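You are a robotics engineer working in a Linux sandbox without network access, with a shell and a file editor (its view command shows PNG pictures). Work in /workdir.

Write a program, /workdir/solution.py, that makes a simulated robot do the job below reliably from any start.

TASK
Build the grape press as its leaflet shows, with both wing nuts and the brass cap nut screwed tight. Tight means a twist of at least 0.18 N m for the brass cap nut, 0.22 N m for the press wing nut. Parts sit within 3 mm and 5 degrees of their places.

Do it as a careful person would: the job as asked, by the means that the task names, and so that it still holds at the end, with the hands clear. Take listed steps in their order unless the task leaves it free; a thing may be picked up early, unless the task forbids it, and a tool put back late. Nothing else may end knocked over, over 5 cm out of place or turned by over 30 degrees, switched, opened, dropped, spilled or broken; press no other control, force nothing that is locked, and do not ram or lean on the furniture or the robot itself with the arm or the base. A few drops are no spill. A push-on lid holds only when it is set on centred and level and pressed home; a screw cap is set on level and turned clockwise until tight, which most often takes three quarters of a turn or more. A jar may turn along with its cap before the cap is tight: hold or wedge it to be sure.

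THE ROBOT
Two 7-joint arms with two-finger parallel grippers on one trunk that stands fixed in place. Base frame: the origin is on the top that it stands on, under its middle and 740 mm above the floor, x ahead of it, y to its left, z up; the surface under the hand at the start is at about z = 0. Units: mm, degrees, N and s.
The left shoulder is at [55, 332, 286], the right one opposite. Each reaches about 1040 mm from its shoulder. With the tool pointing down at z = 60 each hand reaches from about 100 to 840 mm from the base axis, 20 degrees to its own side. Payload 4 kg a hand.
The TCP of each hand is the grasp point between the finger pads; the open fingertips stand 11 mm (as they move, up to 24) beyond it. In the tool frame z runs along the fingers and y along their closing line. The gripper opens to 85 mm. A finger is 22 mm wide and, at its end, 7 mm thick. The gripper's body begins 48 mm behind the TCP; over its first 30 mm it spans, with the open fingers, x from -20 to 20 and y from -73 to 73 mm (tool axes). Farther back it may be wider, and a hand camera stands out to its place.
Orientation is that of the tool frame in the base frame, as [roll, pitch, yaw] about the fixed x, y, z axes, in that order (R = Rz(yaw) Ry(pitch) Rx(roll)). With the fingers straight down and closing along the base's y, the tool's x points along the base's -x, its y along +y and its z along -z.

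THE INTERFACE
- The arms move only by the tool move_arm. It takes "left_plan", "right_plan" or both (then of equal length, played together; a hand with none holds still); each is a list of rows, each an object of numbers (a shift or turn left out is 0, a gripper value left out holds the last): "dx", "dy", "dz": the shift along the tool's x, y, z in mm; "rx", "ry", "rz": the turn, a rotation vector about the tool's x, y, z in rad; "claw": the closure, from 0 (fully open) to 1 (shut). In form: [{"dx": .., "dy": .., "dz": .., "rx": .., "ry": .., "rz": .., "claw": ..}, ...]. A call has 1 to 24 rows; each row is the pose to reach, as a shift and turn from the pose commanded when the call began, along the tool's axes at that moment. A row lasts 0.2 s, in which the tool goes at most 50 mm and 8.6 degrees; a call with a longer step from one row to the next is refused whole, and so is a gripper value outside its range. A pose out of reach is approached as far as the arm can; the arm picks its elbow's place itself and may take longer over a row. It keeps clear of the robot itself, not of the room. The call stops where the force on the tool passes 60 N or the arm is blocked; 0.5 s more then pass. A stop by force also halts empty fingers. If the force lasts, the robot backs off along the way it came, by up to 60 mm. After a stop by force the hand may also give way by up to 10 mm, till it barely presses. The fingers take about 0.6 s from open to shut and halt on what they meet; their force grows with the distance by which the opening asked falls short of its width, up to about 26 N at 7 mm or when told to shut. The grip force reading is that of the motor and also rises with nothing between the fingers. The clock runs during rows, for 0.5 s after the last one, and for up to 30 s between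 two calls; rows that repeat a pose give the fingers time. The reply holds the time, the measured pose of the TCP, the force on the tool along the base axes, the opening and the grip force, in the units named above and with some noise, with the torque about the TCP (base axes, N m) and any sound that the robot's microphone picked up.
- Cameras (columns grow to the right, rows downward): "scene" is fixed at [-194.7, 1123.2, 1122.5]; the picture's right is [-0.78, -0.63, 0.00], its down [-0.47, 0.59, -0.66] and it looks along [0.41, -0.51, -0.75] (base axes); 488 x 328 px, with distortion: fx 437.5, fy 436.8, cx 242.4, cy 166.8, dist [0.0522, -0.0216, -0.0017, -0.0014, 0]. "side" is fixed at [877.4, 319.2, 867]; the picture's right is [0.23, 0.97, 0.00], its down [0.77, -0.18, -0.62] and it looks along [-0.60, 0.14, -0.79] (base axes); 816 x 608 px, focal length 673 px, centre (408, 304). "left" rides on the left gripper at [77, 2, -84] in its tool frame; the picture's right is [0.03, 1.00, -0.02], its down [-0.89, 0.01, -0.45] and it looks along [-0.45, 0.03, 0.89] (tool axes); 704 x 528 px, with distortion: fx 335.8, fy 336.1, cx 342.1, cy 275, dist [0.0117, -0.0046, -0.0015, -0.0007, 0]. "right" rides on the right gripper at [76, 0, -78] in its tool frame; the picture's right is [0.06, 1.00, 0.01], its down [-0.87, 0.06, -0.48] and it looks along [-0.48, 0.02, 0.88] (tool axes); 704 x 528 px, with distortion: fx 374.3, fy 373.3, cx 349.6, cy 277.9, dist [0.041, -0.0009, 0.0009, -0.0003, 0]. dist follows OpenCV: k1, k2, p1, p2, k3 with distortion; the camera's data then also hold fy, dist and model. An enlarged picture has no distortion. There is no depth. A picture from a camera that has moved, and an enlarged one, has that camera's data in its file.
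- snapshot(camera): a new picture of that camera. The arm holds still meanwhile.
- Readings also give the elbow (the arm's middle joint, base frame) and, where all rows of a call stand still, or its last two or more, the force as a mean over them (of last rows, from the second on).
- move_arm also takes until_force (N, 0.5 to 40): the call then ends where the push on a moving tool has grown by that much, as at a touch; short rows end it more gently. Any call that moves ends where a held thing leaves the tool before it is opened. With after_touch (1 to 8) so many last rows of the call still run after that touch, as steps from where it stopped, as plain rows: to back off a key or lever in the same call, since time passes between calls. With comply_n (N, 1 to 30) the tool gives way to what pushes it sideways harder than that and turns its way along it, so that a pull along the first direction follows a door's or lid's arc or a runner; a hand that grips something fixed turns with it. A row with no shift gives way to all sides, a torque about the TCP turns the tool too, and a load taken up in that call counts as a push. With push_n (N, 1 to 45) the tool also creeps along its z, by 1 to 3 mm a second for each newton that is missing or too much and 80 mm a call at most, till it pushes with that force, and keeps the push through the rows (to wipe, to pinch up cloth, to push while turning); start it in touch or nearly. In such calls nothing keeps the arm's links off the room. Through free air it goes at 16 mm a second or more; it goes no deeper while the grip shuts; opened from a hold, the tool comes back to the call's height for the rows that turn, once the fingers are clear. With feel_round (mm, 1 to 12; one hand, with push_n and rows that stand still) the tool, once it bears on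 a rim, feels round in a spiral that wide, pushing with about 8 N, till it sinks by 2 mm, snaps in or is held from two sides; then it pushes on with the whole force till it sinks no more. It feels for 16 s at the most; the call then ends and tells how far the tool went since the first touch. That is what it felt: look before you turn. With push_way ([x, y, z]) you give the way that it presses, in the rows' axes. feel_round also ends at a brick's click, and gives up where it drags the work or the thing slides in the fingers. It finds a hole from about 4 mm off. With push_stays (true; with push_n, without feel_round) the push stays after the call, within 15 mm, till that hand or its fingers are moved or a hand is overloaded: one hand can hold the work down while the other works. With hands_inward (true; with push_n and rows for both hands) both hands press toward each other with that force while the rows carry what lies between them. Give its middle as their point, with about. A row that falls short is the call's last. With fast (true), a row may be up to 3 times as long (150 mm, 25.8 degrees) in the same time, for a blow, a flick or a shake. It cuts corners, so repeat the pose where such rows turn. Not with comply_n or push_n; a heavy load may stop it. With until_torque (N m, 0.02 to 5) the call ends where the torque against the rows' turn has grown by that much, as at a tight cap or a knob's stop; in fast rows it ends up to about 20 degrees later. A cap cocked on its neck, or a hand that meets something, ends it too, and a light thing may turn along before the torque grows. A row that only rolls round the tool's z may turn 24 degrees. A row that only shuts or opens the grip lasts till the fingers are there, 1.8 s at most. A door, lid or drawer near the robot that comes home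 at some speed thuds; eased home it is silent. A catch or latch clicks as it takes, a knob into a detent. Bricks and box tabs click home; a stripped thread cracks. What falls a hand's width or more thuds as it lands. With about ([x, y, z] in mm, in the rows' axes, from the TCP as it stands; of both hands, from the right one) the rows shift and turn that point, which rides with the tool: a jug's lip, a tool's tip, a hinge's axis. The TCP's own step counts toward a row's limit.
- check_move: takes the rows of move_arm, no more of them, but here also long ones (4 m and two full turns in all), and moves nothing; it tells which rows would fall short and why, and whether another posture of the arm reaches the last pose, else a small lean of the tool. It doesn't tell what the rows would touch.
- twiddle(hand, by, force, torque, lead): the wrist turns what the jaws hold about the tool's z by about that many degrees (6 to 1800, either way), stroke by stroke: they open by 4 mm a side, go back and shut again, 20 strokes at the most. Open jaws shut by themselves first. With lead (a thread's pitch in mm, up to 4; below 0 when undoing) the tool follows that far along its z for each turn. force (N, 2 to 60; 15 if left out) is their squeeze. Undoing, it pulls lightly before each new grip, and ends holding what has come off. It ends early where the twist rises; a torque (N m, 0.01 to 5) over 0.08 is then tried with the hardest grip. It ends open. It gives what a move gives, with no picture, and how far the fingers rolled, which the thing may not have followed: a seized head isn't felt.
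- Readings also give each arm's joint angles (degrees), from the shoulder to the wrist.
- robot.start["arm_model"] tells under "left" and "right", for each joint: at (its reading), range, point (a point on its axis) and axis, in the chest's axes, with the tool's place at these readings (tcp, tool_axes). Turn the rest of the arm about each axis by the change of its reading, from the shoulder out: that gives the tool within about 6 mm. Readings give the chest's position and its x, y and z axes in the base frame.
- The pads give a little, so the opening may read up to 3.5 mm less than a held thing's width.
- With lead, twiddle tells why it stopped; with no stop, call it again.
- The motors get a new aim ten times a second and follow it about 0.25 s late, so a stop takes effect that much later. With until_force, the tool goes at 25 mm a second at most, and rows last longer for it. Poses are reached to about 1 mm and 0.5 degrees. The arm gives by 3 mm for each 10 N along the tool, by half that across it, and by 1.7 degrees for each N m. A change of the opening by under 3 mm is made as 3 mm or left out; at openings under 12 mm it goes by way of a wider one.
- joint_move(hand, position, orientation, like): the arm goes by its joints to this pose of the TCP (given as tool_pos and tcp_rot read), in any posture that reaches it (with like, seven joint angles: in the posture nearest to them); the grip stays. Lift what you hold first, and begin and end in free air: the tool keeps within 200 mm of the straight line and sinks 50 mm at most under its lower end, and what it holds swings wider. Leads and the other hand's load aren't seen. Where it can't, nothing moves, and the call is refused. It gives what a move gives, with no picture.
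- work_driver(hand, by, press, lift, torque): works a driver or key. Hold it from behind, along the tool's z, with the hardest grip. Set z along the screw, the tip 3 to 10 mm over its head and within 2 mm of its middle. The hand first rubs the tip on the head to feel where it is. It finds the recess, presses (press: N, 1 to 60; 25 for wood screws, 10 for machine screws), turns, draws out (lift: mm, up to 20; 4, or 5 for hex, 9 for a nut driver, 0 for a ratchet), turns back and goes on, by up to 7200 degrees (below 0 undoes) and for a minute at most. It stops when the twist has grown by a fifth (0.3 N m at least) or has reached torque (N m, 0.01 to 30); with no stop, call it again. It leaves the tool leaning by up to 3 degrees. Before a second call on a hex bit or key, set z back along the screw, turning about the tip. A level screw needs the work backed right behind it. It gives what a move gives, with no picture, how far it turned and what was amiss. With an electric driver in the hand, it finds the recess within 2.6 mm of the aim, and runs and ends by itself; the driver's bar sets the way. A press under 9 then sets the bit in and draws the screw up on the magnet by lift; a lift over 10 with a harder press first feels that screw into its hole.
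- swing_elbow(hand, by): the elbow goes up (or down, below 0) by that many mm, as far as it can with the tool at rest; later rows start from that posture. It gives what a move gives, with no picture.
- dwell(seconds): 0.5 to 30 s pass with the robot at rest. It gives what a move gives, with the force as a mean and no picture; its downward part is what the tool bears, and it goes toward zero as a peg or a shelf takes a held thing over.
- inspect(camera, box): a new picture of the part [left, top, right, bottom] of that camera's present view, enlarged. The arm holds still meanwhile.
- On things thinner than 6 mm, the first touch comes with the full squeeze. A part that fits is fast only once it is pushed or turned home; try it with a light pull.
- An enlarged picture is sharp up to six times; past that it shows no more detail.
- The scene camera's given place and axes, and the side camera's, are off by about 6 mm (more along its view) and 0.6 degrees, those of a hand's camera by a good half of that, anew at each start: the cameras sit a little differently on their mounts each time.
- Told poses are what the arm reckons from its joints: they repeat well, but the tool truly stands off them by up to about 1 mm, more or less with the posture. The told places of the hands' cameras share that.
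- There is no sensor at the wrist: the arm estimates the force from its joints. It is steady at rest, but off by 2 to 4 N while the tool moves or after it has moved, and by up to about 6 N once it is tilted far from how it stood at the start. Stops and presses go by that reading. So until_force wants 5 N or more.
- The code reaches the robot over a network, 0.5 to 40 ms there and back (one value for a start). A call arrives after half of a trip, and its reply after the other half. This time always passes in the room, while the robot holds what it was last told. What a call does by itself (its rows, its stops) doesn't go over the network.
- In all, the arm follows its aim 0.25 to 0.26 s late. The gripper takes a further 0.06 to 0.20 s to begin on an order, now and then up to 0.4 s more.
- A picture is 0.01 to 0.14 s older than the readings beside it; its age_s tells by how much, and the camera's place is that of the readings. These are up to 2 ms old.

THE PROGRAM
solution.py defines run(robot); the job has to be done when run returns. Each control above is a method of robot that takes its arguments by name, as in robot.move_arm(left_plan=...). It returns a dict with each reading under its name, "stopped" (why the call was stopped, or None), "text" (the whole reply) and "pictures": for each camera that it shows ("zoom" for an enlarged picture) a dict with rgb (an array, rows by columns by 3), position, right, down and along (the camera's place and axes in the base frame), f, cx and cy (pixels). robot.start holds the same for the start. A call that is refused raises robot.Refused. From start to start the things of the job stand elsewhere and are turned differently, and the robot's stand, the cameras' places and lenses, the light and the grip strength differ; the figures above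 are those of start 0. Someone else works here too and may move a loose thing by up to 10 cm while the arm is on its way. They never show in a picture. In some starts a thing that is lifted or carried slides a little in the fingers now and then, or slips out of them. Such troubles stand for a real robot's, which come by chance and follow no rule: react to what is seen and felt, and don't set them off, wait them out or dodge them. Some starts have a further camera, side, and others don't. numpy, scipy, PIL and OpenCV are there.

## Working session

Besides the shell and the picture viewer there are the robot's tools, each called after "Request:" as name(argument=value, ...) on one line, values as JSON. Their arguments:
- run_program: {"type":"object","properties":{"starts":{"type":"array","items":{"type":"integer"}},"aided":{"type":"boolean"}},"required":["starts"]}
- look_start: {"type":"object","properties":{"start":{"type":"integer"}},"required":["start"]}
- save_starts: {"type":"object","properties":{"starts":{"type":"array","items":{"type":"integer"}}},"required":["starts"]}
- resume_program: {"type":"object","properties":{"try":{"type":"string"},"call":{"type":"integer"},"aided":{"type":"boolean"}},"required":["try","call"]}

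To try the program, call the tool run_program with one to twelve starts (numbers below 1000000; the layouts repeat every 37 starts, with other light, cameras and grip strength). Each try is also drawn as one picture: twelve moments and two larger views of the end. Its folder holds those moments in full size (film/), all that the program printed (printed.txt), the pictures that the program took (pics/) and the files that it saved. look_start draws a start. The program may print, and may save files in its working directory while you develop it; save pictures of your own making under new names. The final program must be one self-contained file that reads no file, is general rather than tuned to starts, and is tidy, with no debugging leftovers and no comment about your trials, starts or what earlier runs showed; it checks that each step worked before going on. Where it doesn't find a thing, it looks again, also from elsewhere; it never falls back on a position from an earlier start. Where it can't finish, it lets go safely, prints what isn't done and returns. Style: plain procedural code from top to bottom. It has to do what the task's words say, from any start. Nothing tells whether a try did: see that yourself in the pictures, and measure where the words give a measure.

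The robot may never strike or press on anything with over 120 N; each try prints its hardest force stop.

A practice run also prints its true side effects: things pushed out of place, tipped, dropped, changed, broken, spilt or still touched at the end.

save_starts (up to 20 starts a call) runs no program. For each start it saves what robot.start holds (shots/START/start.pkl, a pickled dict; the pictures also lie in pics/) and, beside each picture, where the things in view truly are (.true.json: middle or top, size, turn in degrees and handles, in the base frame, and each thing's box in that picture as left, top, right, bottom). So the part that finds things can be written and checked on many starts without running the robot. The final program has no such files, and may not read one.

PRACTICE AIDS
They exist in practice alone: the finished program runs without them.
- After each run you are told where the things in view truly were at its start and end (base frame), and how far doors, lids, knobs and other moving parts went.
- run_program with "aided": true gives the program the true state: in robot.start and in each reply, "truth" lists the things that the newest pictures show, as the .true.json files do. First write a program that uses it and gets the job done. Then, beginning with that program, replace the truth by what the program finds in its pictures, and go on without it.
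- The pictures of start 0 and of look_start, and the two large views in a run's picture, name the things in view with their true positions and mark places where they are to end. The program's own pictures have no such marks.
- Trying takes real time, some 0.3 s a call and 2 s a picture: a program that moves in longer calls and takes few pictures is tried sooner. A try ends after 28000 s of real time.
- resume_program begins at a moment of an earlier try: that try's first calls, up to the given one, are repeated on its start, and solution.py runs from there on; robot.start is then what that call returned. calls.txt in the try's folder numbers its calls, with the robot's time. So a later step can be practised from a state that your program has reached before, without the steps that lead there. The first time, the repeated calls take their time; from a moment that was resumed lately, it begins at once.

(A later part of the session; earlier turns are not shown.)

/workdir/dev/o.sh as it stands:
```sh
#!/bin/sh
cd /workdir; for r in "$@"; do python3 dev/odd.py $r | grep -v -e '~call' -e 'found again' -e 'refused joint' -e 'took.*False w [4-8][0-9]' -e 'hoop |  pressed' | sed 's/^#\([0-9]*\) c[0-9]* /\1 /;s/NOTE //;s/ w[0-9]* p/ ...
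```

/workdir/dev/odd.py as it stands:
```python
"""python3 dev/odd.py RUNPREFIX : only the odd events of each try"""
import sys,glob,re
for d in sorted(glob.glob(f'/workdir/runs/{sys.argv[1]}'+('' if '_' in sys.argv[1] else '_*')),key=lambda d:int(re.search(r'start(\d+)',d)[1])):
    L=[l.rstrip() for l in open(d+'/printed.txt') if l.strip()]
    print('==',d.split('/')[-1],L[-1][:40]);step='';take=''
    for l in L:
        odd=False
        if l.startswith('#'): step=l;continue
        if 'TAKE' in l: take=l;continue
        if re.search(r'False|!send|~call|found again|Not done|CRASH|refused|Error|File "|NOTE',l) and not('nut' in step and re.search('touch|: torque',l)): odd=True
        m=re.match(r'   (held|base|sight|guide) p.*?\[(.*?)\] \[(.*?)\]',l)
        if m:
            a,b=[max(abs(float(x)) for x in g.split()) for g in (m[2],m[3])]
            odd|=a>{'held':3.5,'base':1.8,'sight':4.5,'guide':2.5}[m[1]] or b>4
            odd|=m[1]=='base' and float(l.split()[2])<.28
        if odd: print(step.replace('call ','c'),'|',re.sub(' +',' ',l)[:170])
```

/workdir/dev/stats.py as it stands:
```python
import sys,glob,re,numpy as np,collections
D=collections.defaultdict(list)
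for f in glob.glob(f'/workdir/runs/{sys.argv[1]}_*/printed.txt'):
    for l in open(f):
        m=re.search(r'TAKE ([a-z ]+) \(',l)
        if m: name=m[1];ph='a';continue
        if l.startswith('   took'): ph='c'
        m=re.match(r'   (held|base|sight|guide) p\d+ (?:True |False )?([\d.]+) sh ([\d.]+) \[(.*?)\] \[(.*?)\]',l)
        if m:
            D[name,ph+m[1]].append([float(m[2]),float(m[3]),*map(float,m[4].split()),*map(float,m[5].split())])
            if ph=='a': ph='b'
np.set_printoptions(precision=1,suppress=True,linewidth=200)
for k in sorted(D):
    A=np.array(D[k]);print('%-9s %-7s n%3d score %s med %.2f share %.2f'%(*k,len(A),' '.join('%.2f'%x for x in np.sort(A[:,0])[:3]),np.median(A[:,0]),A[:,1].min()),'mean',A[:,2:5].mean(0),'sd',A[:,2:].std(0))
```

Request:
run_program(starts=[111,112,113,114,115,116,117,118,119,120,121,122])

```text
start 111: the program ran to its end; ended at 1797 s after 805 calls; force stops 0; side effects: none; picture: runs/053_start111/film.png
truly, at the start (base frame, mm): grape press base middle [265.0, 442.0, 90.0], turned -70.0 degrees; strainer disc middle [234.0, 197.0, 11.0], turned -69.0 degrees; oak stave middle [512.0, 784.0, 55.0], turned -38.0 degrees; oak stave middle [488.0, 754.0, 55.0], turned -38.0 degrees; oak stave middle [465.0, 723.0, 55.0], turned 143.0 degrees; oak stave middle [441.0, 692.0, 55.0], turned -38.0 degrees; oak stave middle [417.0, 662.0, 55.0], turned 140.0 degrees; oak stave middle [464.0, 822.0, 55.0], turned -38.0 degrees; oak stave middle [440.0, 791.0, 55.0], turned -38.0 degrees; oak stave middle [416.0, 761.0, 55.0], turned -41.0 degrees; oak stave middle [392.0, 730.0, 55.0], turned -38.0 degrees; oak stave middle [369.0, 699.0, 55.0], turned -38.0 degrees; basket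 hoop middle [396.0, 248.0, 15.0], turned 88.0 degrees; press crossbar middle [225.0, 633.0, 46.0], turned 21.0 degrees; spindle handle middle [406.0, 498.0, 6.0], turned 167.0 degrees; thick washer middle [151.0, 398.0, 3.0], turned -87.0 degrees
truly, at the end (base frame, mm): grape press base middle [265.0, 442.0, 90.0], turned -69.0 degrees; strainer disc middle [275.0, 446.0, 39.0], turned -8.0 degrees; oak stave middle [221.0, 443.0, 74.0], turned 92.0 degrees; oak stave middle [255.0, 496.0, 74.0], turned -159.0 degrees; oak stave middle [328.0, 448.0, 74.0], turned 93.0 degrees; oak stave middle [288.0, 497.0, 74.0], turned 164.0 degrees; oak stave middle [233.0, 412.0, 74.0], turned 129.0 degrees; oak stave middle [316.0, 479.0, 74.0], turned -51.0 degrees; oak stave middle [319.0, 416.0, 74.0], turned -123.0 degrees; oak stave middle [260.0, 393.0, 74.0], turned -15.0 degrees; oak stave middle [230.0, 474.0, 74.0], turned 57.0 degrees; oak stave middle [293.0, 395.0, 74.0], turned 21.0 degrees; basket hoop middle [275.0, 445.0, 123.0], turned 111.0 degrees; press crossbar middle [275.0, 446.0, 153.0], turned -69.0 degrees; spindle handle middle [274.0, 446.0, 186.0], turned 110.0 degrees; thick washer middle [241.0, 533.0, 166.0], turned -132.0 degrees

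start 112: the program ran to its end; ended at 1789 s after 821 calls; force stops 0; side effects: none; picture: runs/053_start112/film.png
truly, at the start (base frame, mm): grape press base middle [365.0, 41.0, 88.0], turned -122.0 degrees; strainer disc middle [104.0, 116.0, 7.0], turned -154.0 degrees; oak stave middle [661.0, 360.0, 53.0], turned -62.0 degrees; oak stave middle [625.0, 342.0, 53.0], turned -62.0 degrees; oak stave middle [590.0, 323.0, 53.0], turned 117.0 degrees; oak stave middle [555.0, 305.0, 53.0], turned -62.0 degrees; oak stave middle [520.0, 287.0, 53.0], turned -62.0 degrees; oak stave middle [632.0, 415.0, 53.0], turned -62.0 degrees; oak stave middle [597.0, 397.0, 53.0], turned 118.0 degrees; oak stave middle [562.0, 379.0, 53.0], turned -62.0 degrees; oak stave middle [526.0, 360.0, 53.0], turned -64.0 degrees; oak stave middle [491.0, 342.0, 53.0], turned -62.0 degrees; basket hoop middle [499.0, -228.0, 12.0], turned 96.0 degrees; press crossbar middle [302.0, 303.0, 44.0], turned -10.0 degrees; spindle handle middle [547.0, 94.0, 3.0], turned 103.0 degrees; thick washer middle [356.0, -105.0, 0.0], turned 32.0 degrees
truly, at the end (base frame, mm): grape press base middle [365.0, 41.0, 88.0], turned -122.0 degrees; strainer disc middle [373.0, 36.0, 36.0], turned 14.0 degrees; oak stave middle [369.0, 90.0, 72.0], turned -176.0 degrees; oak stave middle [377.0, -19.0, 72.0], turned -176.0 degrees; oak stave middle [424.0, 56.0, 72.0], turned 112.0 degrees; oak stave middle [345.0, -12.0, 72.0], turned -31.0 degrees; oak stave middle [402.0, 82.0, 72.0], turned 149.0 degrees; oak stave middle [426.0, 22.0, 72.0], turned -103.0 degrees; oak stave middle [409.0, -6.0, 72.0], turned -139.0 degrees; oak stave middle [323.0, 15.0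, 72.0], turned -68.0 degrees; oak stave middle [320.0, 49.0, 72.0], turned -104.0 degrees; oak stave middle [338.0, 77.0, 72.0], turned -140.0 degrees; basket hoop middle [374.0, 35.0, 122.0], turned -121.0 degrees; press crossbar middle [374.0, 36.0, 152.0], turned 58.0 degrees; spindle handle middle [374.0, 36.0, 186.0], turned -122.0 degrees; thick washer middle [424.0, 117.0, 166.0], turned 0.0 degrees

start 113: the program ran to its end; ended at 1583 s after 758 calls; force stops 0; side effects: none; picture: runs/053_start113/film.png
truly, at the start (base frame, mm): grape press base middle [308.0, 28.0, 83.0], turned -97.0 degrees; strainer disc middle [186.0, -193.0, 4.0], turned -62.0 degrees; oak stave middle [197.0, 194.0, 49.0], turned 133.0 degrees; oak stave middle [225.0, 221.0, 49.0], turned 133.0 degrees; oak stave middle [253.0, 247.0, 49.0], turned 134.0 degrees; oak stave middle [282.0, 274.0, 49.0], turned 133.0 degrees; oak stave middle [310.0, 300.0, 49.0], turned 133.0 degrees; oak stave middle [238.0, 149.0, 49.0], turned 133.0 degrees; oak stave middle [267.0, 176.0, 49.0], turned -50.0 degrees; oak stave middle [295.0, 203.0, 49.0], turned 133.0 degrees; oak stave middle [324.0, 229.0, 49.0], turned 130.0 degrees; oak stave middle [352.0, 256.0, 49.0], turned 133.0 degrees; basket hoop middle [490.0, -187.0, 8.0], turned -92.0 degrees; press crossbar middle [525.0, 271.0, 40.0], turned -36.0 degrees; spindle handle middle [494.0, -11.0, 0.0], turned -124.0 degrees; thick washer middle [313.0, -259.0, -3.0], turned 123.0 degrees
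truly, at the end (base frame, mm): grape press base middle [308.0, 28.0, 83.0], turned -97.0 degrees; strainer disc middle [318.0, 27.0, 32.0], turned 131.0 degrees; oak stave middle [354.0, 66.0, 67.0], turned 137.0 degrees; oak stave middle [312.0, -26.0, 67.0], turned 173.0 degrees; oak stave middle [366.0, 4.0, 67.0], turned -115.0 degrees; oak stave middle [370.0, 37.0, 67.0], turned -79.0 degrees; oak stave middle [344.0, -20.0, 67.0], turned 29.0 degrees; oak stave middle [269.0, 49.0, 67.0], turned -115.0 degrees; oak stave middle [265.0, 16.0, 67.0], turned -79.0 degrees; oak stave middle [282.0, -12.0, 67.0], turned 137.0 degrees; oak stave middle [291.0, 73.0, 67.0], turned 29.0 degrees; oak stave middle [324.0, 80.0, 67.0], turned -7.0 degrees; basket hoop middle [318.0, 28.0, 117.0], turned -97.0 degrees; press crossbar middle [318.0, 28.0, 146.0], turned 84.0 degrees; spindle handle middle [318.0, 28.0, 179.0], turned -97.0 degrees; thick washer middle [306.0, -66.0, 160.0], turned 0.0 degrees

start 114: the program ran to its end; ended at 1751 s after 828 calls; force stops 0; side effects: none; picture: runs/053_start114/film.png
truly, at the start (base frame, mm): grape press base middle [296.0, -35.0, 90.0], turned -96.0 degrees; strainer disc middle [530.0, -290.0, 10.0], turned -76.0 degrees; oak stave middle [447.0, 252.0, 55.0], turned -52.0 degrees; oak stave middle [479.0, 275.0, 55.0], turned -57.0 degrees; oak stave middle [511.0, 298.0, 55.0], turned 126.0 degrees; oak stave middle [558.0, 329.0, 55.0], turned 126.0 degrees; oak stave middle [575.0, 344.0, 55.0], turned 126.0 degrees; oak stave middle [483.0, 201.0, 55.0], turned 126.0 degrees; oak stave middle [515.0, 225.0, 55.0], turned 126.0 degrees; oak stave middle [547.0, 248.0, 55.0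], turned 126.0 degrees; oak stave middle [579.0, 271.0, 55.0], turned 126.0 degrees; oak stave middle [611.0, 294.0, 55.0], turned 126.0 degrees; basket hoop middle [61.0, -156.0, 14.0], turned 180.0 degrees; press crossbar middle [241.0, 192.0, 46.0], turned -149.0 degrees; spindle handle middle [411.0, -166.0, 6.0], turned -142.0 degrees; thick washer middle [256.0, -437.0, 3.0], turned -169.0 degrees
truly, at the end (base frame, mm): grape press base middle [295.0, -35.0, 90.0], turned -96.0 degrees; strainer disc middle [305.0, -36.0, 38.0], turned -61.0 degrees; oak stave middle [333.0, -83.0, 74.0], turned -150.0 degrees; oak stave middle [358.0, -24.0, 74.0], turned -78.0 degrees; oak stave middle [355.0, -57.0, 74.0], turned -114.0 degrees; oak stave middle [341.0, 5.0, 74.0], turned 138.0 degrees; oak stave middle [311.0, 18.0, 74.0], turned -6.0 degrees; oak stave middle [299.0, -90.0, 74.0], turned -6.0 degrees; oak stave middle [256.0, -14.0, 74.0], turned -114.0 degrees; oak stave middle [252.0, -48.0, 74.0], turned 103.0 degrees; oak stave middle [278.0, 11.0, 74.0], turned 30.0 degrees; oak stave middle [269.0, -76.0, 74.0], turned 138.0 degrees; basket hoop middle [305.0, -36.0, 124.0], turned 84.0 degrees; press crossbar middle [305.0, -36.0, 154.0], turned -96.0 degrees; spindle handle middle [305.0, -36.0, 187.0], turned -96.0 degrees; thick washer middle [314.0, 59.0, 168.0], turned -34.0 degrees

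start 115: the program ran to its end; ended at 1580 s after 796 calls; force stops 0; side effects: none; picture: runs/053_start115/film.png
truly, at the start (base frame, mm): grape press base middle [345.0, 48.0, 102.0], turned -72.0 degrees; strainer disc middle [287.0, -111.0, 13.0], turned 69.0 degrees; oak stave middle [264.0, 299.0, 63.0], turned 98.0 degrees; oak stave middle [308.0, 305.0, 63.0], turned 98.0 degrees; oak stave middle [351.0, 311.0, 63.0], turned 98.0 degrees; oak stave middle [395.0, 318.0, 63.0], turned 98.0 degrees; oak stave middle [419.0, 308.0, 63.0], turned 97.0 degrees; oak stave middle [274.0, 231.0, 63.0], turned -83.0 degrees; oak stave middle [317.0, 237.0, 63.0], turned 98.0 degrees; oak stave middle [361.0, 243.0, 63.0], turned 98.0 degrees; oak stave middle [404.0, 249.0, 63.0], turned 97.0 degrees; oak stave middle [448.0, 255.0, 63.0], turned 98.0 degrees; basket hoop middle [490.0, -150.0, 17.0], turned -68.0 degrees; press crossbar middle [596.0, 298.0, 53.0], turned 94.0 degrees; spindle handle middle [509.0, 0.0, 7.0], turned 125.0 degrees; thick washer middle [257.0, -233.0, 4.0], turned -111.0 degrees
truly, at the end (base frame, mm): grape press base middle [345.0, 47.0, 102.0], turned -72.0 degrees; strainer disc middle [356.0, 52.0, 44.0], turned -53.0 degrees; oak stave middle [306.0, 86.0, 84.0], turned 54.0 degrees; oak stave middle [307.0, 15.0, 84.0], turned 126.0 degrees; oak stave middle [337.0, -7.0, 84.0], turned -18.0 degrees; oak stave middle [375.0, -7.0, 84.0], turned -162.0 degrees; oak stave middle [417.0, 51.0, 84.0], turned -90.0 degrees; oak stave middle [337.0, 109.0, 84.0], turned 18.0 degrees; oak stave middle [294.0, 50.0, 84.0], turned -90.0 degrees; oak stave middle [374.0, 109.0, 84.0], turned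 -18.0 degrees; oak stave middle [404.0, 86.0, 84.0], turned 126.0 degrees; oak stave middle [405.0, 15.0, 84.0], turned -126.0 degrees; basket hoop middle [356.0, 51.0, 140.0], turned -72.0 degrees; press crossbar middle [356.0, 50.0, 173.0], turned 108.0 degrees; spindle handle middle [356.0, 49.0, 210.0], turned 109.0 degrees; thick washer middle [389.0, -51.0, 188.0], turned -143.0 degrees

start 116: the program ran to its end; ended at 1522 s after 770 calls; force stops 0; side effects: none; picture: runs/053_start116/film.png
truly, at the start (base frame, mm): grape press base middle [447.0, -102.0, 94.0], turned -125.0 degrees; strainer disc middle [656.0, -200.0, 9.0], turned -160.0 degrees; oak stave middle [332.0, 158.0, 57.0], turned -78.0 degrees; oak stave middle [291.0, 150.0, 57.0], turned 105.0 degrees; oak stave middle [250.0, 142.0, 57.0], turned -77.0 degrees; oak stave middle [210.0, 133.0, 57.0], turned -78.0 degrees; oak stave middle [169.0, 125.0, 57.0], turned -78.0 degrees; oak stave middle [318.0, 222.0, 57.0], turned -78.0 degrees; oak stave middle [278.0, 214.0, 57.0], turned -78.0 degrees; oak stave middle [237.0, 205.0, 57.0], turned -78.0 degrees; oak stave middle [196.0, 197.0, 57.0], turned -78.0 degrees; oak stave middle [156.0, 189.0, 57.0], turned -78.0 degrees; basket hoop middle [663.0, 102.0, 14.0], turned 3.0 degrees; press crossbar middle [196.0, -136.0, 47.0], turned -72.0 degrees; spindle handle middle [446.0, 142.0, 4.0], turned -150.0 degrees; thick washer middle [635.0, -16.0, 1.0], turned -108.0 degrees
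truly, at the end (base frame, mm): grape press base middle [447.0, -102.0, 94.0], turned -125.0 degrees; strainer disc middle [455.0, -108.0, 39.0], turned -175.0 degrees; oak stave middle [488.0, -61.0, 76.0], turned 145.0 degrees; oak stave middle [421.0, -64.0, 77.0], turned -143.0 degrees; oak stave middle [509.0, -89.0, 76.0], turned -71.0 degrees; oak stave middle [454.0, -50.0, 76.0], turned -179.0 degrees; oak stave middle [510.0, -125.0, 76.0], turned 73.0 degrees; oak stave middle [422.0, -155.0, 76.0], turned -35.0 degrees; oak stave middle [456.0, -166.0, 76.0], turned -179.0 degrees; oak stave middle [489.0, -154.0, 76.0], turned -143.0 degrees; oak stave middle [401.0, -91.0, 76.0], turned -107.0 degrees; oak stave middle [401.0, -127.0, 76.0], turned -71.0 degrees; basket hoop middle [456.0, -108.0, 130.0], turned 55.0 degrees; press crossbar middle [455.0, -108.0, 161.0], turned 54.0 degrees; spindle handle middle [455.0, -108.0, 196.0], turned -125.0 degrees; thick washer middle [397.0, -190.0, 175.0], turned 73.0 degrees

start 117: the program ran to its end; ended at 1691 s after 785 calls; force stops 0; side effects: none; picture: runs/053_start117/film.png
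truly, at the start (base frame, mm): grape press base middle [341.0, -25.0, 91.0], turned -86.0 degrees; strainer disc middle [123.0, -178.0, 8.0], turned -148.0 degrees; oak stave middle [169.0, 184.0, 55.0], turned 121.0 degrees; oak stave middle [204.0, 205.0, 55.0], turned -61.0 degrees; oak stave middle [238.0, 226.0, 55.0], turned 121.0 degrees; oak stave middle [273.0, 247.0, 55.0], turned 121.0 degrees; oak stave middle [308.0, 268.0, 55.0], turned 121.0 degrees; oak stave middle [202.0, 129.0, 55.0], turned 121.0 degrees; oak stave middle [237.0, 150.0, 55.0], turned 121.0 degrees; oak stave middle [272.0, 172.0, 55.0], turned 121.0 degrees; oak stave middle [306.0, 193.0, 55.0], turned 121.0 degrees; oak stave middle [341.0, 214.0, 55.0], turned 119.0 degrees; basket hoop middle [560.0, -212.0, 13.0], turned -69.0 degrees; press crossbar middle [476.0, 238.0, 45.0], turned -63.0 degrees; spindle handle middle [509.0, 36.0, 3.0], turned 1.0 degrees; thick washer middle [262.0, -314.0, 1.0], turned -6.0 degrees
truly, at the end (base frame, mm): grape press base middle [340.0, -25.0, 91.0], turned -86.0 degrees; strainer disc middle [351.0, -24.0, 37.0], turned -124.0 degrees; oak stave middle [315.0, 19.0, 74.0], turned -140.0 degrees; oak stave middle [299.0, -45.0, 74.0], turned -68.0 degrees; oak stave middle [354.0, -79.0, 74.0], turned 4.0 degrees; oak stave middle [347.0, 32.0, 74.0], turned 4.0 degrees; oak stave middle [403.0, -3.0, 74.0], turned -68.0 degrees; oak stave middle [321.0, -71.0, 74.0], turned -32.0 degrees; oak stave middle [387.0, -67.0, 74.0], turned -140.0 degrees; oak stave middle [405.0, -38.0, 74.0], turned 76.0 degrees; oak stave middle [381.0, 24.0, 74.0], turned -32.0 degrees; oak stave middle [297.0, -10.0, 74.0], turned -103.0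 degrees; basket hoop middle [352.0, -23.0, 126.0], turned -86.0 degrees; press crossbar middle [350.0, -24.0, 156.0], turned -86.0 degrees; spindle handle middle [351.0, -24.0, 191.0], turned -87.0 degrees; thick washer middle [345.0, 74.0, 170.0], turned -71.0 degrees

start 118: the program ran to its end; ended at 1623 s after 774 calls; force stops 0; side effects: none; picture: runs/053_start118/film.png
truly, at the start (base frame, mm): grape press base middle [311.0, -71.0, 87.0], turned -65.0 degrees; strainer disc middle [133.0, -209.0, 4.0], turned 4.0 degrees; oak stave middle [38.0, 182.0, 51.0], turned 99.0 degrees; oak stave middle [78.0, 188.0, 51.0], turned 99.0 degrees; oak stave middle [119.0, 194.0, 51.0], turned 99.0 degrees; oak stave middle [159.0, 201.0, 51.0], turned 99.0 degrees; oak stave middle [200.0, 207.0, 51.0], turned 98.0 degrees; oak stave middle [48.0, 118.0, 51.0], turned 99.0 degrees; oak stave middle [88.0, 124.0, 51.0], turned 99.0 degrees; oak stave middle [129.0, 131.0, 51.0], turned 102.0 degrees; oak stave middle [169.0, 137.0, 51.0], turned 99.0 degrees; oak stave middle [210.0, 144.0, 51.0], turned 99.0 degrees; basket hoop middle [565.0, -144.0, 8.0], turned -155.0 degrees; press crossbar middle [293.0, 212.0, 41.0], turned -54.0 degrees; spindle handle middle [454.0, 11.0, -1.0], turned 135.0 degrees; thick washer middle [357.0, -227.0, -4.0], turned 95.0 degrees
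truly, at the end (base frame, mm): grape press base middle [311.0, -71.0, 87.0], turned -65.0 degrees; strainer disc middle [321.0, -66.0, 33.0], turned 9.0 degrees; oak stave middle [280.0, -104.0, 70.0], turned -47.0 degrees; oak stave middle [361.0, -28.0, 70.0], turned 132.0 degrees; oak stave middle [264.0, -74.0, 70.0], turned 97.0 degrees; oak stave middle [297.0, -17.0, 70.0], turned 25.0 degrees; oak stave middle [331.0, -11.0, 70.0], turned -11.0 degrees; oak stave middle [344.0, -118.0, 70.0], turned 25.0 degrees; oak stave middle [309.0, -122.0, 70.0], turned 169.0 degrees; oak stave middle [370.0, -94.0, 70.0], turned 61.0 degrees; oak stave middle [270.0, -39.0, 70.0], turned 61.0 degrees; oak stave middle [376.0, -60.0, 70.0], turned -83.0 degrees; basket hoop middle [320.0, -66.0, 123.0], turned 115.0 degrees; press crossbar middle [321.0, -67.0, 154.0], turned -65.0 degrees; spindle handle middle [321.0, -67.0, 188.0], turned 115.0 degrees; thick washer middle [278.0, 23.0, 168.0], turned -119.0 degrees

start 119: the program ran to its end; ended at 1677 s after 782 calls; force stops 0; side effects: none; picture: runs/053_start119/film.png
truly, at the start (base frame, mm): grape press base middle [294.0, 58.0, 83.0], turned -91.0 degrees; strainer disc middle [204.0, -141.0, 3.0], turned -171.0 degrees; oak stave middle [486.0, 350.0, 48.0], turned 57.0 degrees; oak stave middle [519.0, 329.0, 48.0], turned 57.0 degrees; oak stave middle [552.0, 307.0, 48.0], turned 55.0 degrees; oak stave middle [585.0, 286.0, 48.0], turned -125.0 degrees; oak stave middle [618.0, 265.0, 48.0], turned 57.0 degrees; oak stave middle [453.0, 298.0, 48.0], turned 57.0 degrees; oak stave middle [486.0, 277.0, 48.0], turned 57.0 degrees; oak stave middle [519.0, 256.0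, 48.0], turned 57.0 degrees; oak stave middle [552.0, 234.0, 48.0], turned 57.0 degrees; oak stave middle [585.0, 213.0, 48.0], turned 57.0 degrees; basket hoop middle [397.0, -202.0, 7.0], turned -64.0 degrees; press crossbar middle [291.0, 301.0, 39.0], turned 164.0 degrees; spindle handle middle [473.0, -20.0, -1.0], turned -66.0 degrees; thick washer middle [137.0, -19.0, -4.0], turned -4.0 degrees
truly, at the end (base frame, mm): grape press base middle [294.0, 57.0, 83.0], turned -91.0 degrees; strainer disc middle [304.0, 57.0, 31.0], turned 28.0 degrees; oak stave middle [355.0, 40.0, 67.0], turned -109.0 degrees; oak stave middle [355.0, 73.0, 67.0], turned -73.0 degrees; oak stave middle [304.0, 111.0, 67.0], turned -1.0 degrees; oak stave middle [252.0, 75.0, 67.0], turned 72.0 degrees; oak stave middle [273.0, 102.0, 67.0], turned -145.0 degrees; oak stave middle [302.0, 3.0, 67.0], turned 179.0 degrees; oak stave middle [336.0, 101.0, 67.0], turned -37.0 degrees; oak stave middle [334.0, 13.0, 67.0], turned -145.0 degrees; oak stave middle [271.0, 14.0, 67.0], turned -37.0 degrees; oak stave middle [252.0, 41.0, 67.0], turned 107.0 degrees; basket hoop middle [303.0, 57.0, 117.0], turned -91.0 degrees; press crossbar middle [304.0, 57.0, 147.0], turned -91.0 degrees; spindle handle middle [304.0, 56.0, 180.0], turned -91.0 degrees; thick washer middle [302.0, -37.0, 160.0], turned 116.0 degrees

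start 120: the program ran to its end; ended at 1772 s after 844 calls; force stops 0; side effects: none; picture: runs/053_start120/film.png
truly, at the start (base frame, mm): grape press base middle [162.0, 560.0, 94.0], turned -90.0 degrees; strainer disc middle [-18.0, 439.0, 10.0], turned 155.0 degrees; oak stave middle [-10.0, 800.0, 57.0], turned -84.0 degrees; oak stave middle [31.0, 802.0, 57.0], turned 93.0 degrees; oak stave middle [90.0, 805.0, 57.0], turned 92.0 degrees; oak stave middle [114.0, 806.0, 57.0], turned 93.0 degrees; oak stave middle [155.0, 808.0, 57.0], turned 93.0 degrees; oak stave middle [-7.0, 735.0, 57.0], turned -85.0 degrees; oak stave middle [34.0, 737.0, 57.0], turned 93.0 degrees; oak stave middle [75.0, 739.0, 57.0], turned 93.0 degrees; oak stave middle [117.0, 741.0, 57.0], turned 93.0 degrees; oak stave middle [158.0, 743.0, 57.0], turned 93.0 degrees; basket hoop middle [373.0, 376.0, 14.0], turned -66.0 degrees; press crossbar middle [293.0, 793.0, 48.0], turned -66.0 degrees; spindle handle middle [348.0, 627.0, 5.0], turned -178.0 degrees; thick washer middle [160.0, 340.0, 2.0], turned -106.0 degrees
truly, at the end (base frame, mm): grape press base middle [162.0, 559.0, 94.0], turned -90.0 degrees; strainer disc middle [172.0, 559.0, 40.0], turned 15.0 degrees; oak stave middle [205.0, 512.0, 77.0], turned -144.0 degrees; oak stave middle [205.0, 605.0, 77.0], turned 144.0 degrees; oak stave middle [172.0, 616.0, 77.0], turned 0.0 degrees; oak stave middle [117.0, 541.0, 77.0], turned 108.0 degrees; oak stave middle [138.0, 605.0, 77.0], turned 36.0 degrees; oak stave middle [138.0, 513.0, 77.0], turned -37.0 degrees; oak stave middle [171.0, 502.0, 77.0], turned 180.0 degrees; oak stave middle [117.0, 577.0, 77.0],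 turned 72.0 degrees; oak stave middle [226.0, 576.0, 77.0], turned -72.0 degrees; oak stave middle [226.0, 541.0, 77.0], turned 72.0 degrees; basket hoop middle [172.0, 559.0, 129.0], turned 89.0 degrees; press crossbar middle [172.0, 558.0, 161.0], turned 90.0 degrees; spindle handle middle [171.0, 558.0, 196.0], turned -90.0 degrees; thick washer middle [172.0, 659.0, 175.0], turned 54.0 degrees

start 121: the program ran to its end; ended at 1732 s after 846 calls; force stops 0; side effects: none; picture: runs/053_start121/film.png
truly, at the start (base frame, mm): grape press base middle [274.0, -113.0, 84.0], turned -121.0 degrees; strainer disc middle [74.0, -142.0, 5.0], turned 80.0 degrees; oak stave middle [145.0, 214.0, 49.0], turned 59.0 degrees; oak stave middle [179.0, 194.0, 49.0], turned 59.0 degrees; oak stave middle [212.0, 173.0, 49.0], turned 59.0 degrees; oak stave middle [245.0, 153.0, 49.0], turned 59.0 degrees; oak stave middle [279.0, 133.0, 49.0], turned -125.0 degrees; oak stave middle [113.0, 162.0, 49.0], turned -125.0 degrees; oak stave middle [146.0, 141.0, 49.0], turned -118.0 degrees; oak stave middle [180.0, 121.0, 49.0], turned 59.0 degrees; oak stave middle [213.0, 100.0, 49.0], turned 59.0 degrees; oak stave middle [247.0, 80.0, 49.0], turned 59.0 degrees; basket hoop middle [387.0, -355.0, 9.0], turned -114.0 degrees; press crossbar middle [505.0, -20.0, 41.0], turned -88.0 degrees; spindle handle middle [467.0, -196.0, 0.0], turned 38.0 degrees; thick washer middle [253.0, -284.0, -3.0], turned 23.0 degrees
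truly, at the end (base frame, mm): grape press base middle [273.0, -114.0, 84.0], turned -121.0 degrees; strainer disc middle [282.0, -120.0, 33.0], turned -107.0 degrees; oak stave middle [277.0, -65.0, 68.0], turned -175.0 degrees; oak stave middle [332.0, -98.0, 68.0], turned 114.0 degrees; oak stave middle [230.0, -107.0, 68.0], turned 77.0 degrees; oak stave middle [246.0, -78.0, 68.0], turned 41.0 degrees; oak stave middle [286.0, -173.0, 68.0], turned -175.0 degrees; oak stave middle [335.0, -132.0, 68.0], turned -104.0 degrees; oak stave middle [317.0, -160.0, 68.0], turned -139.0 degrees; oak stave middle [310.0, -72.0, 68.0], turned 149.0 degrees; oak stave middle [254.0, -165.0, 68.0], turned 148.0 degrees; oak stave middle [232.0, -140.0, 68.0], turned -67.0 degrees; basket hoop middle [283.0, -119.0, 118.0], turned -121.0 degrees; press crossbar middle [282.0, -119.0, 148.0], turned -121.0 degrees; spindle handle middle [281.0, -119.0, 181.0], turned 59.0 degrees; thick washer middle [331.0, -38.0, 161.0], turned 77.0 degrees

start 122: the program ran to its end; ended at 1489 s after 738 calls; force stops 0; side effects: none; picture: runs/053_start122/film.png
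truly, at the start (base frame, mm): grape press base middle [392.0, 326.0, 89.0], turned -96.0 degrees; strainer disc middle [493.0, 75.0, 9.0], turned 157.0 degrees; oak stave middle [681.0, 656.0, 54.0], turned 3.0 degrees; oak stave middle [682.0, 616.0, 54.0], turned -179.0 degrees; oak stave middle [683.0, 576.0, 54.0], turned 2.0 degrees; oak stave middle [685.0, 537.0, 54.0], turned 179.0 degrees; oak stave middle [686.0, 497.0, 54.0], turned 2.0 degrees; oak stave middle [619.0, 654.0, 54.0], turned 2.0 degrees; oak stave middle [620.0, 614.0, 54.0], turned 2.0 degrees; oak stave middle [621.0, 575.0, 54.0], turned 3.0 degrees; oak stave middle [622.0, 535.0, 54.0], turned 2.0 degrees; oak stave middle [623.0, 496.0, 54.0], turned 2.0 degrees; basket hoop middle [333.0, 54.0, 13.0], turned 161.0 degrees; press crossbar middle [358.0, 606.0, 45.0], turned 145.0 degrees; spindle handle middle [546.0, 308.0, 4.0], turned 43.0 degrees; thick washer middle [190.0, 257.0, 1.0], turned -156.0 degrees
truly, at the end (base frame, mm): grape press base middle [392.0, 326.0, 89.0], turned -96.0 degrees; strainer disc middle [403.0, 326.0, 37.0], turned 171.0 degrees; oak stave middle [430.0, 278.0, 73.0], turned 30.0 degrees; oak stave middle [366.0, 285.0, 73.0], turned 138.0 degrees; oak stave middle [452.0, 303.0, 73.0], turned 66.0 degrees; oak stave middle [397.0, 271.0, 73.0], turned -7.0 degrees; oak stave middle [408.0, 379.0, 73.0], turned 174.0 degrees; oak stave middle [375.0, 372.0, 73.0], turned 30.0 degrees; oak stave middle [349.0, 314.0, 73.0], turned -78.0 degrees; oak stave middle [439.0, 366.0, 73.0], turned 138.0 degrees; oak stave middle [456.0, 336.0, 73.0], turned 102.0 degrees; oak stave middle [353.0, 348.0, 73.0], turned -114.0 degrees; basket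 hoop middle [403.0, 325.0, 123.0], turned -96.0 degrees; press crossbar middle [402.0, 325.0, 153.0], turned -96.0 degrees; spindle handle middle [402.0, 325.0, 187.0], turned -96.0 degrees; thick washer middle [392.0, 230.0, 167.0], turned 149.0 degrees
```

```bash
cd /workdir; grep -l 'Not done' runs/053_*/printed.txt; W=135 dev/o.sh 053 | grep -v 'torque' | head -70; python3 dev/stats.py 053 | cut -c1-160 | head -30
```

```text
runs/053_start121/printed.txt
== 053_start111 [t1797 p197] END
16 wing nut | took t1038.9 False w 13.6 0.1 [0.4, -1.0, -0.2]
16 wing nut | sight p146 False 0.01 sh 1.00 [ 1.3 -0.3 -0. ] [ 0. 0. -0.8]
16 wing nut | [t1076 p150] search [450. 195.] p147 0.01 [449 197 10] L0
16 wing nut | [t1148 p157] search [450. 195.] p150 0.46 [514 247 11] L0 p154 0.63 [514 247 10] L0
17 handle | left 10 until_force row 10: touch (275.0 446.4 215.7 y-69.4 l0.4)
17 handle | left 10 until_force row 10: touch (275.4 446.2 215.7 y-68.9 l0.4)
== 053_start112 [t1789 p204] END
7 stave | left 12 row 8: the held thing left the tool (477.1 119.4 359.9 y-23.9 l0.4)
7 stave | [t519 p79] search [625. 341.] p76 0.07/0.8 [627 343 44] L0
7 stave | [t588 p86] search [476. 120.] p79 0.71 [589 90 1] L90 p83 0.70 [589 90 2] L89
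7 stave | [t588 p86] DRAG cost 74 tilt 0 [589. 90. 2.] [589. 190. 2.]
7 stave | [t632 p89] search [589. 237.] p86 0.13 [591 182 0] L92
7 stave | [t698 p96] search [589. 90.] p89 0.61 [591 175 0] L90 p93 0.48 [591 174 0] L90
10 stave | left 4 row 4: the held thing left the tool (631.1 414.5 137.9 y-62.3 l0.3)
== 053_start113 [t1583 p184] END
== 053_start114 [t1751 p200] END
0 strainer | took t205.6 False w 13.7 0.1 [-0.6, 0.5, 0.1]
0 strainer | sight p34 False 0.02 sh 1.00 [ 1.6 2.1 -0.4] [-0. -0. -0.]
0 strainer | [t233 p38] search [ 530. -290.] p35 0.01 [ 528 -287 2] L0
0 strainer | [t286 p45] search [ 530. -290.] p38 0.65 [ 538 -230 6] L0 p42 0.71 [ 538 -230 3] L0
11 hoop | sight p111 True 0.71 sh 1.00 [-0. -0.4 0.4] [-0. -0. 78.5]
== 053_start115 [t1580 p191] END
5 stave | held p68 0.59 sh 0.87 [-3.2 0.5 -9.9] [0.2 2. 0.1] w -0.1
11 hoop | left 4 row 4: the held thing left the tool (431.6 -174.2 81.3 y-68.0 l0.1)
11 hoop | sight p102 True 0.65 sh 1.00 [ 1.6 -4.9 -0.4] [-0. -0. 1.3]
11 hoop | held p107 0.55 sh 0.76 [ 0.7 -0.8 -8.3] [-1.6 -0.6 -0. ] w -0.0
11 hoop | pressed p109 0.61 [-1. -0.1 0.8] [ 0. -0.1 -0. ] w 5.2
15 wing nut | held p133 0.70 sh 0.99 [-0.3 -0.2 -0.4] [0. 0.1 5.8] w -0.2
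16 wing nut | base p157 0.79 sh 0.78 [-0.4 -1.9 0. ] [-0. -0. -0.]
== 053_start116 [t1522 p194] END
7 stave | right 10 until_force row 6: touch (509.5 -90.6 143.4 y-71.2 l0.7)
7 stave | right 10 until_force row 6: touch (508.9 -90.6 143.8 y-71.2 l1.6)
7 stave | right 9 until_force row 6: touch (510.8 -90.0 143.8 y-71.2 l1.0)
7 stave | right 10 until_force row 7: touch (509.8 -89.5 143.6 y-71.2 l1.7)
7 stave | right 10 until_force row 6: touch (510.0 -91.7 142.9 y-71.2 l1.3)
12 crossbar | left 14 until_force row 6: touch (453.8 -111.1 210.9 y54.9 l2.0)
== 053_start117 [t1691 p192] END
13 washer | took t744.2 False w 13.5 0.1 [0.8, 1.3, 0.0]
13 washer | sight p114 False 0.02 sh 1.00 [-4.3 -6.2 -0. ] [-0. 0. -0.]
13 washer | [t784 p118] search [ 235. -370.] p115 0.01 [ 236 -370 0] L0
13 washer | [t880 p125] search [ 235. -370.] p118 0.63 [ 249 -436 0] L0 p122 0.72 [ 251 -436 0] L0
== 053_start118 [t1623 p187] END
10 stave | sight p88 True 0.64 sh 1.00 [-0.2 -2.1 -0.3] [-5.3 0.2 -0.6]
12 crossbar | right 7 until_force row 7: touch (296.2 215.2 71.5 y-54.1 l1.2)
12 crossbar | took t681.6 False w 14.3 0.1 [-0.9, -0.9, -1.4]
12 crossbar | sight p102 False 0.04 sh 0.98 [0.1 0.9 0.1] [ 0. -0. -1.9]
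12 crossbar | [t705 p106] search [293. 212.] p103 0.05 [301 202 38] L0
12 crossbar | [t790 p113] search [293. 212.] p106 0.64/0.9 [349 177 38] L0 p110 0.72 [349 178 38] L0
== 053_start119 [t1677 p191] END
15 wing nut | took t792.6 False w 13.4 0.0 [0.0, 1.5, -2.0]
15 wing nut | sight p125 False 0.01 sh 1.00 [ 5.6 -11.3 -0. ] [-0. 0. 8.5]
15 wing nut | [t833 p129] search [ 187. -268.] p126 0.01 [ 188 -266 2] L0
15 wing nut | [t926 p136] search [ 187. -268.] p129 0.45 [ 131 -322 2] L0 p133 0.74 [ 131 -322 2] L0
== 053_start120 [t1772 p197] END
11 hoop | took t562.3 False w 14.3 0.0 [0.2, 0.6, -0.3]
11 hoop | sight p95 False 0.01 sh 1.00 [-6.5 0.9 0.1] [-0. -0. 27.5]
11 hoop | [t594 p99] search [373. 376.] p96 0.01 [371 376 10] L0
11 hoop | [t648 p106] search [373. 376.] p99 0.78 [415 299 9] L0 p103 0.75 [415 299 8] L0
17 handle | base p183 0.80 sh 0.27 [-3.1 0.5 0.2] [ 0. 0. -0.2]
== 053_start121 [t1732 p201] END
6 stave | right 9 until_force row 9: touch (318.4 -157.6 117.1 y41.2 l2.0)
16 wing nut | [t1139 p152] DRAG cost 78 tilt 20 [ 139. -283. 3.] [ 189. -291. 3.]
16 wing nut | [t1191 p155] search [ 189. -291.] p152 0.60 [ 189 -293 4] L0
16 wing nut | left 7 row 1 (row 1: the arm would meet the other arm; short by 39.0 mm and 1.0 degrees) (228.0 -264.2 360.9 y-75.1 l0.2)
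18 cap nut | left 9 row 4: the held thing left the tool (114.6 -61.7 178.0 y-47.7 l0.4)
18 cap nut | sight p184 True 0.60 sh 1.00 [-11.7 4.9 0.6] [0. 0. 0.]
18 cap nut | tight False None
18 cap nut | sight p190 False 0.14 sh 1.00 [ 0.6 -11.8 0. ] [-0.3 0.3 -0. ]
18 cap nut | [t1607 p194] search [ 85. -58.] p191 0.01 [ 84 -58 0] L0
cap nut   asight  n 16 score 0.62 0.68 0.72 med 0.78 share 1.00 mean [ 0.1 -0.  -0.2] sd [0.8 0.5 0.5 0.  0.  0. ]
cap nut   bguide  n 16 score 0.57 0.65 0.67 med 0.72 share 1.00 mean [0.  0.1 0. ] sd [0.2 0.2 0.5 0.  0.  1.4]
cap nut   cbase   n 12 score 0.43 0.44 0.45 med 0.52 share 0.45 mean [-0.1 -0.1 -0. ] sd [0.3 0.4 0.1 0.  0.  0.1]
cap nut   cheld   n 12 score 0.53 0.55 0.57 med 0.61 share 0.86 mean [-0.2 -0.  -0.6] sd [0.4 0.5 0.3 0.1 0.3 0. ]
cap nut   csight  n 16 score 0.14 0.60 0.70 med 0.77 share 0.87 mean [-0.9 -0.4 -0. ] sd [2.8 3.2 0.2 0.3 0.2 0. ]
crossbar  asight  n 14 score 0.04 0.49 0.50 med 0.56 share 0.91 mean [0.1 0.1 0.3] sd [0.8 0.8 0.4 0.  0.  0.5]
crossbar  bguide  n 12 score 0.35 0.38 0.38 med 0.40 share 0.69 mean [-0.3 -0.1 -0.3] sd [0.2 0.2 0.3 0.1 0.1 0. ]
crossbar  cbase   n 13 score 0.49 0.49 0.53 med 0.57 share 0.08 mean [-0.1  0.  -0. ] sd [0.4 0.7 0.  0.  0.  0.1]
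crossbar  cheld   n 13 score 0.37 0.38 0.40 med 0.41 share 0.68 mean [-0.4  0.  -0.1] sd [0.7 0.1 0.4 0.1 0.6 0.2]
crossbar  csight  n 12 score 0.42 0.45 0.45 med 0.50 share 0.90 mean [ 0.1  0.1 -0. ] sd [0.6 0.4 0.3 0.1 0.1 0.2]
handle    asight  n 12 score 0.48 0.48 0.49 med 0.53 share 1.00 mean [-0.1 -0.2 -0.3] sd [0.6 0.7 0.4 0.  0.  0.1]
handle    bguide  n 12 score 0.40 0.44 0.44 med 0.46 share 0.97 mean [-0.1  0.1 -0.1] sd [0.2 0.2 0.2 0.1 0.1 0. ]
handle    cbase   n 14 score 0.70 0.70 0.70 med 0.72 share 0.27 mean [-0.2  0.2  0.2] sd [1.2 0.8 0.1 0.  0.  0.3]
handle    cheld   n 14 score 0.41 0.43 0.44 med 0.47 share 0.92 mean [-0.1  0.  -0.4] sd [0.4 0.1 0.4 0.1 0.4 0.1]
handle    csight  n 12 score 0.43 0.48 0.48 med 0.53 share 0.95 mean [ 0.   0.  -0.6] sd [0.2 0.4 0.2 0.5 0.2 0.2]
hoop      asight  n 17 score 0.01 0.64 0.65 med 0.69 share 0.99 mean [-0.2 -0.   0.1] sd [ 1.7  0.6  0.4  0.   0.  21.6]
hoop      bguide  n 14 score 0.01 0.60 0.65 med 0.69 share 0.66 mean [ 0.1 -0.1 -0. ] sd [0.4 0.5 0.1 0.1 0.  0.2]
hoop      cbase   n 12 score 0.41 0.47 0.49 med 0.52 share 0.35 mean [ 0.1  0.1 -0.1] sd [0.5 0.3 0.1 0.  0.  0.1]
hoop      cheld   n 12 score 0.47 0.47 0.55 med 0.60 share 0.59 mean [ 0.1  0.  -1.4] sd [0.2 0.4 2.1 0.5 0.2 0.1]
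hoop      csight  n 13 score 0.61 0.61 0.62 med 0.65 share 0.96 mean [ 0.1 -0.3 -0.7] sd [0.7 1.5 0.5 0.2 0.1 0.5]
stave     asight  n125 score 0.44 0.46 0.46 med 0.61 share 0.73 mean [ 0.2 -0.3  0.1] sd [1.1 1.1 0.3 0.8 0.6 0.5]
stave     bguide  n125 score 0.35 0.37 0.40 med 0.61 share 0.57 mean [-0.1  0.  -0.5] sd [0.3 0.3 0.5 0.1 0.1 0.2]
stave     cbase   n128 score 0.41 0.41 0.43 med 0.53 share 0.50 mean [0. 0. 0.] sd [0.5 0.5 0.2 0.  0.  0.1]
stave     cheld   n126 score 0.31 0.32 0.33 med 0.55 share 0.74 mean [-0.   0.1 -0.7] sd [1.2 0.6 1.1 0.6 0.8 0.3]
stave     csight  n124 score 0.44 0.45 0.46 med 0.66 share 0.70 mean [-0.1 -0.   0.2] sd [0.9 0.7 0.3 0.4 0.5 0.3]
strainer  asight  n 14 score 0.02 0.56 0.57 med 0.65 share 1.00 mean [ 0.2 -0.  -0.9] sd [1.  1.1 0.8 0.  0.1 0. ]
strainer  bguide  n 13 score 0.02 0.46 0.58 med 0.66 share 0.86 mean [-0.1  0.1 -0.3] sd [0.6 0.3 0.3 0.1 0.1 1.4]
strainer  cbase   n 12 score 0.44 0.46 0.48 med 0.52 share 0.54 mean [ 0.1  0.1 -0.1] sd [0.4 0.4 0.4 0.  0.  0.1]
strainer  cheld   n 12 score 0.41 0.53 0.54 med 0.61 share 0.83 mean [-0.  -0.  -0.1] sd [0.2 0.3 0.4 0.2 0.3 0. ]
strainer  csight  n 12 score 0.54 0.57 0.59 med 0.67 share 0.62 mean [ 0.2 -0.1 -0.1] sd [0.5 0.5 0.4 0.1 0.2 0. ]
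```

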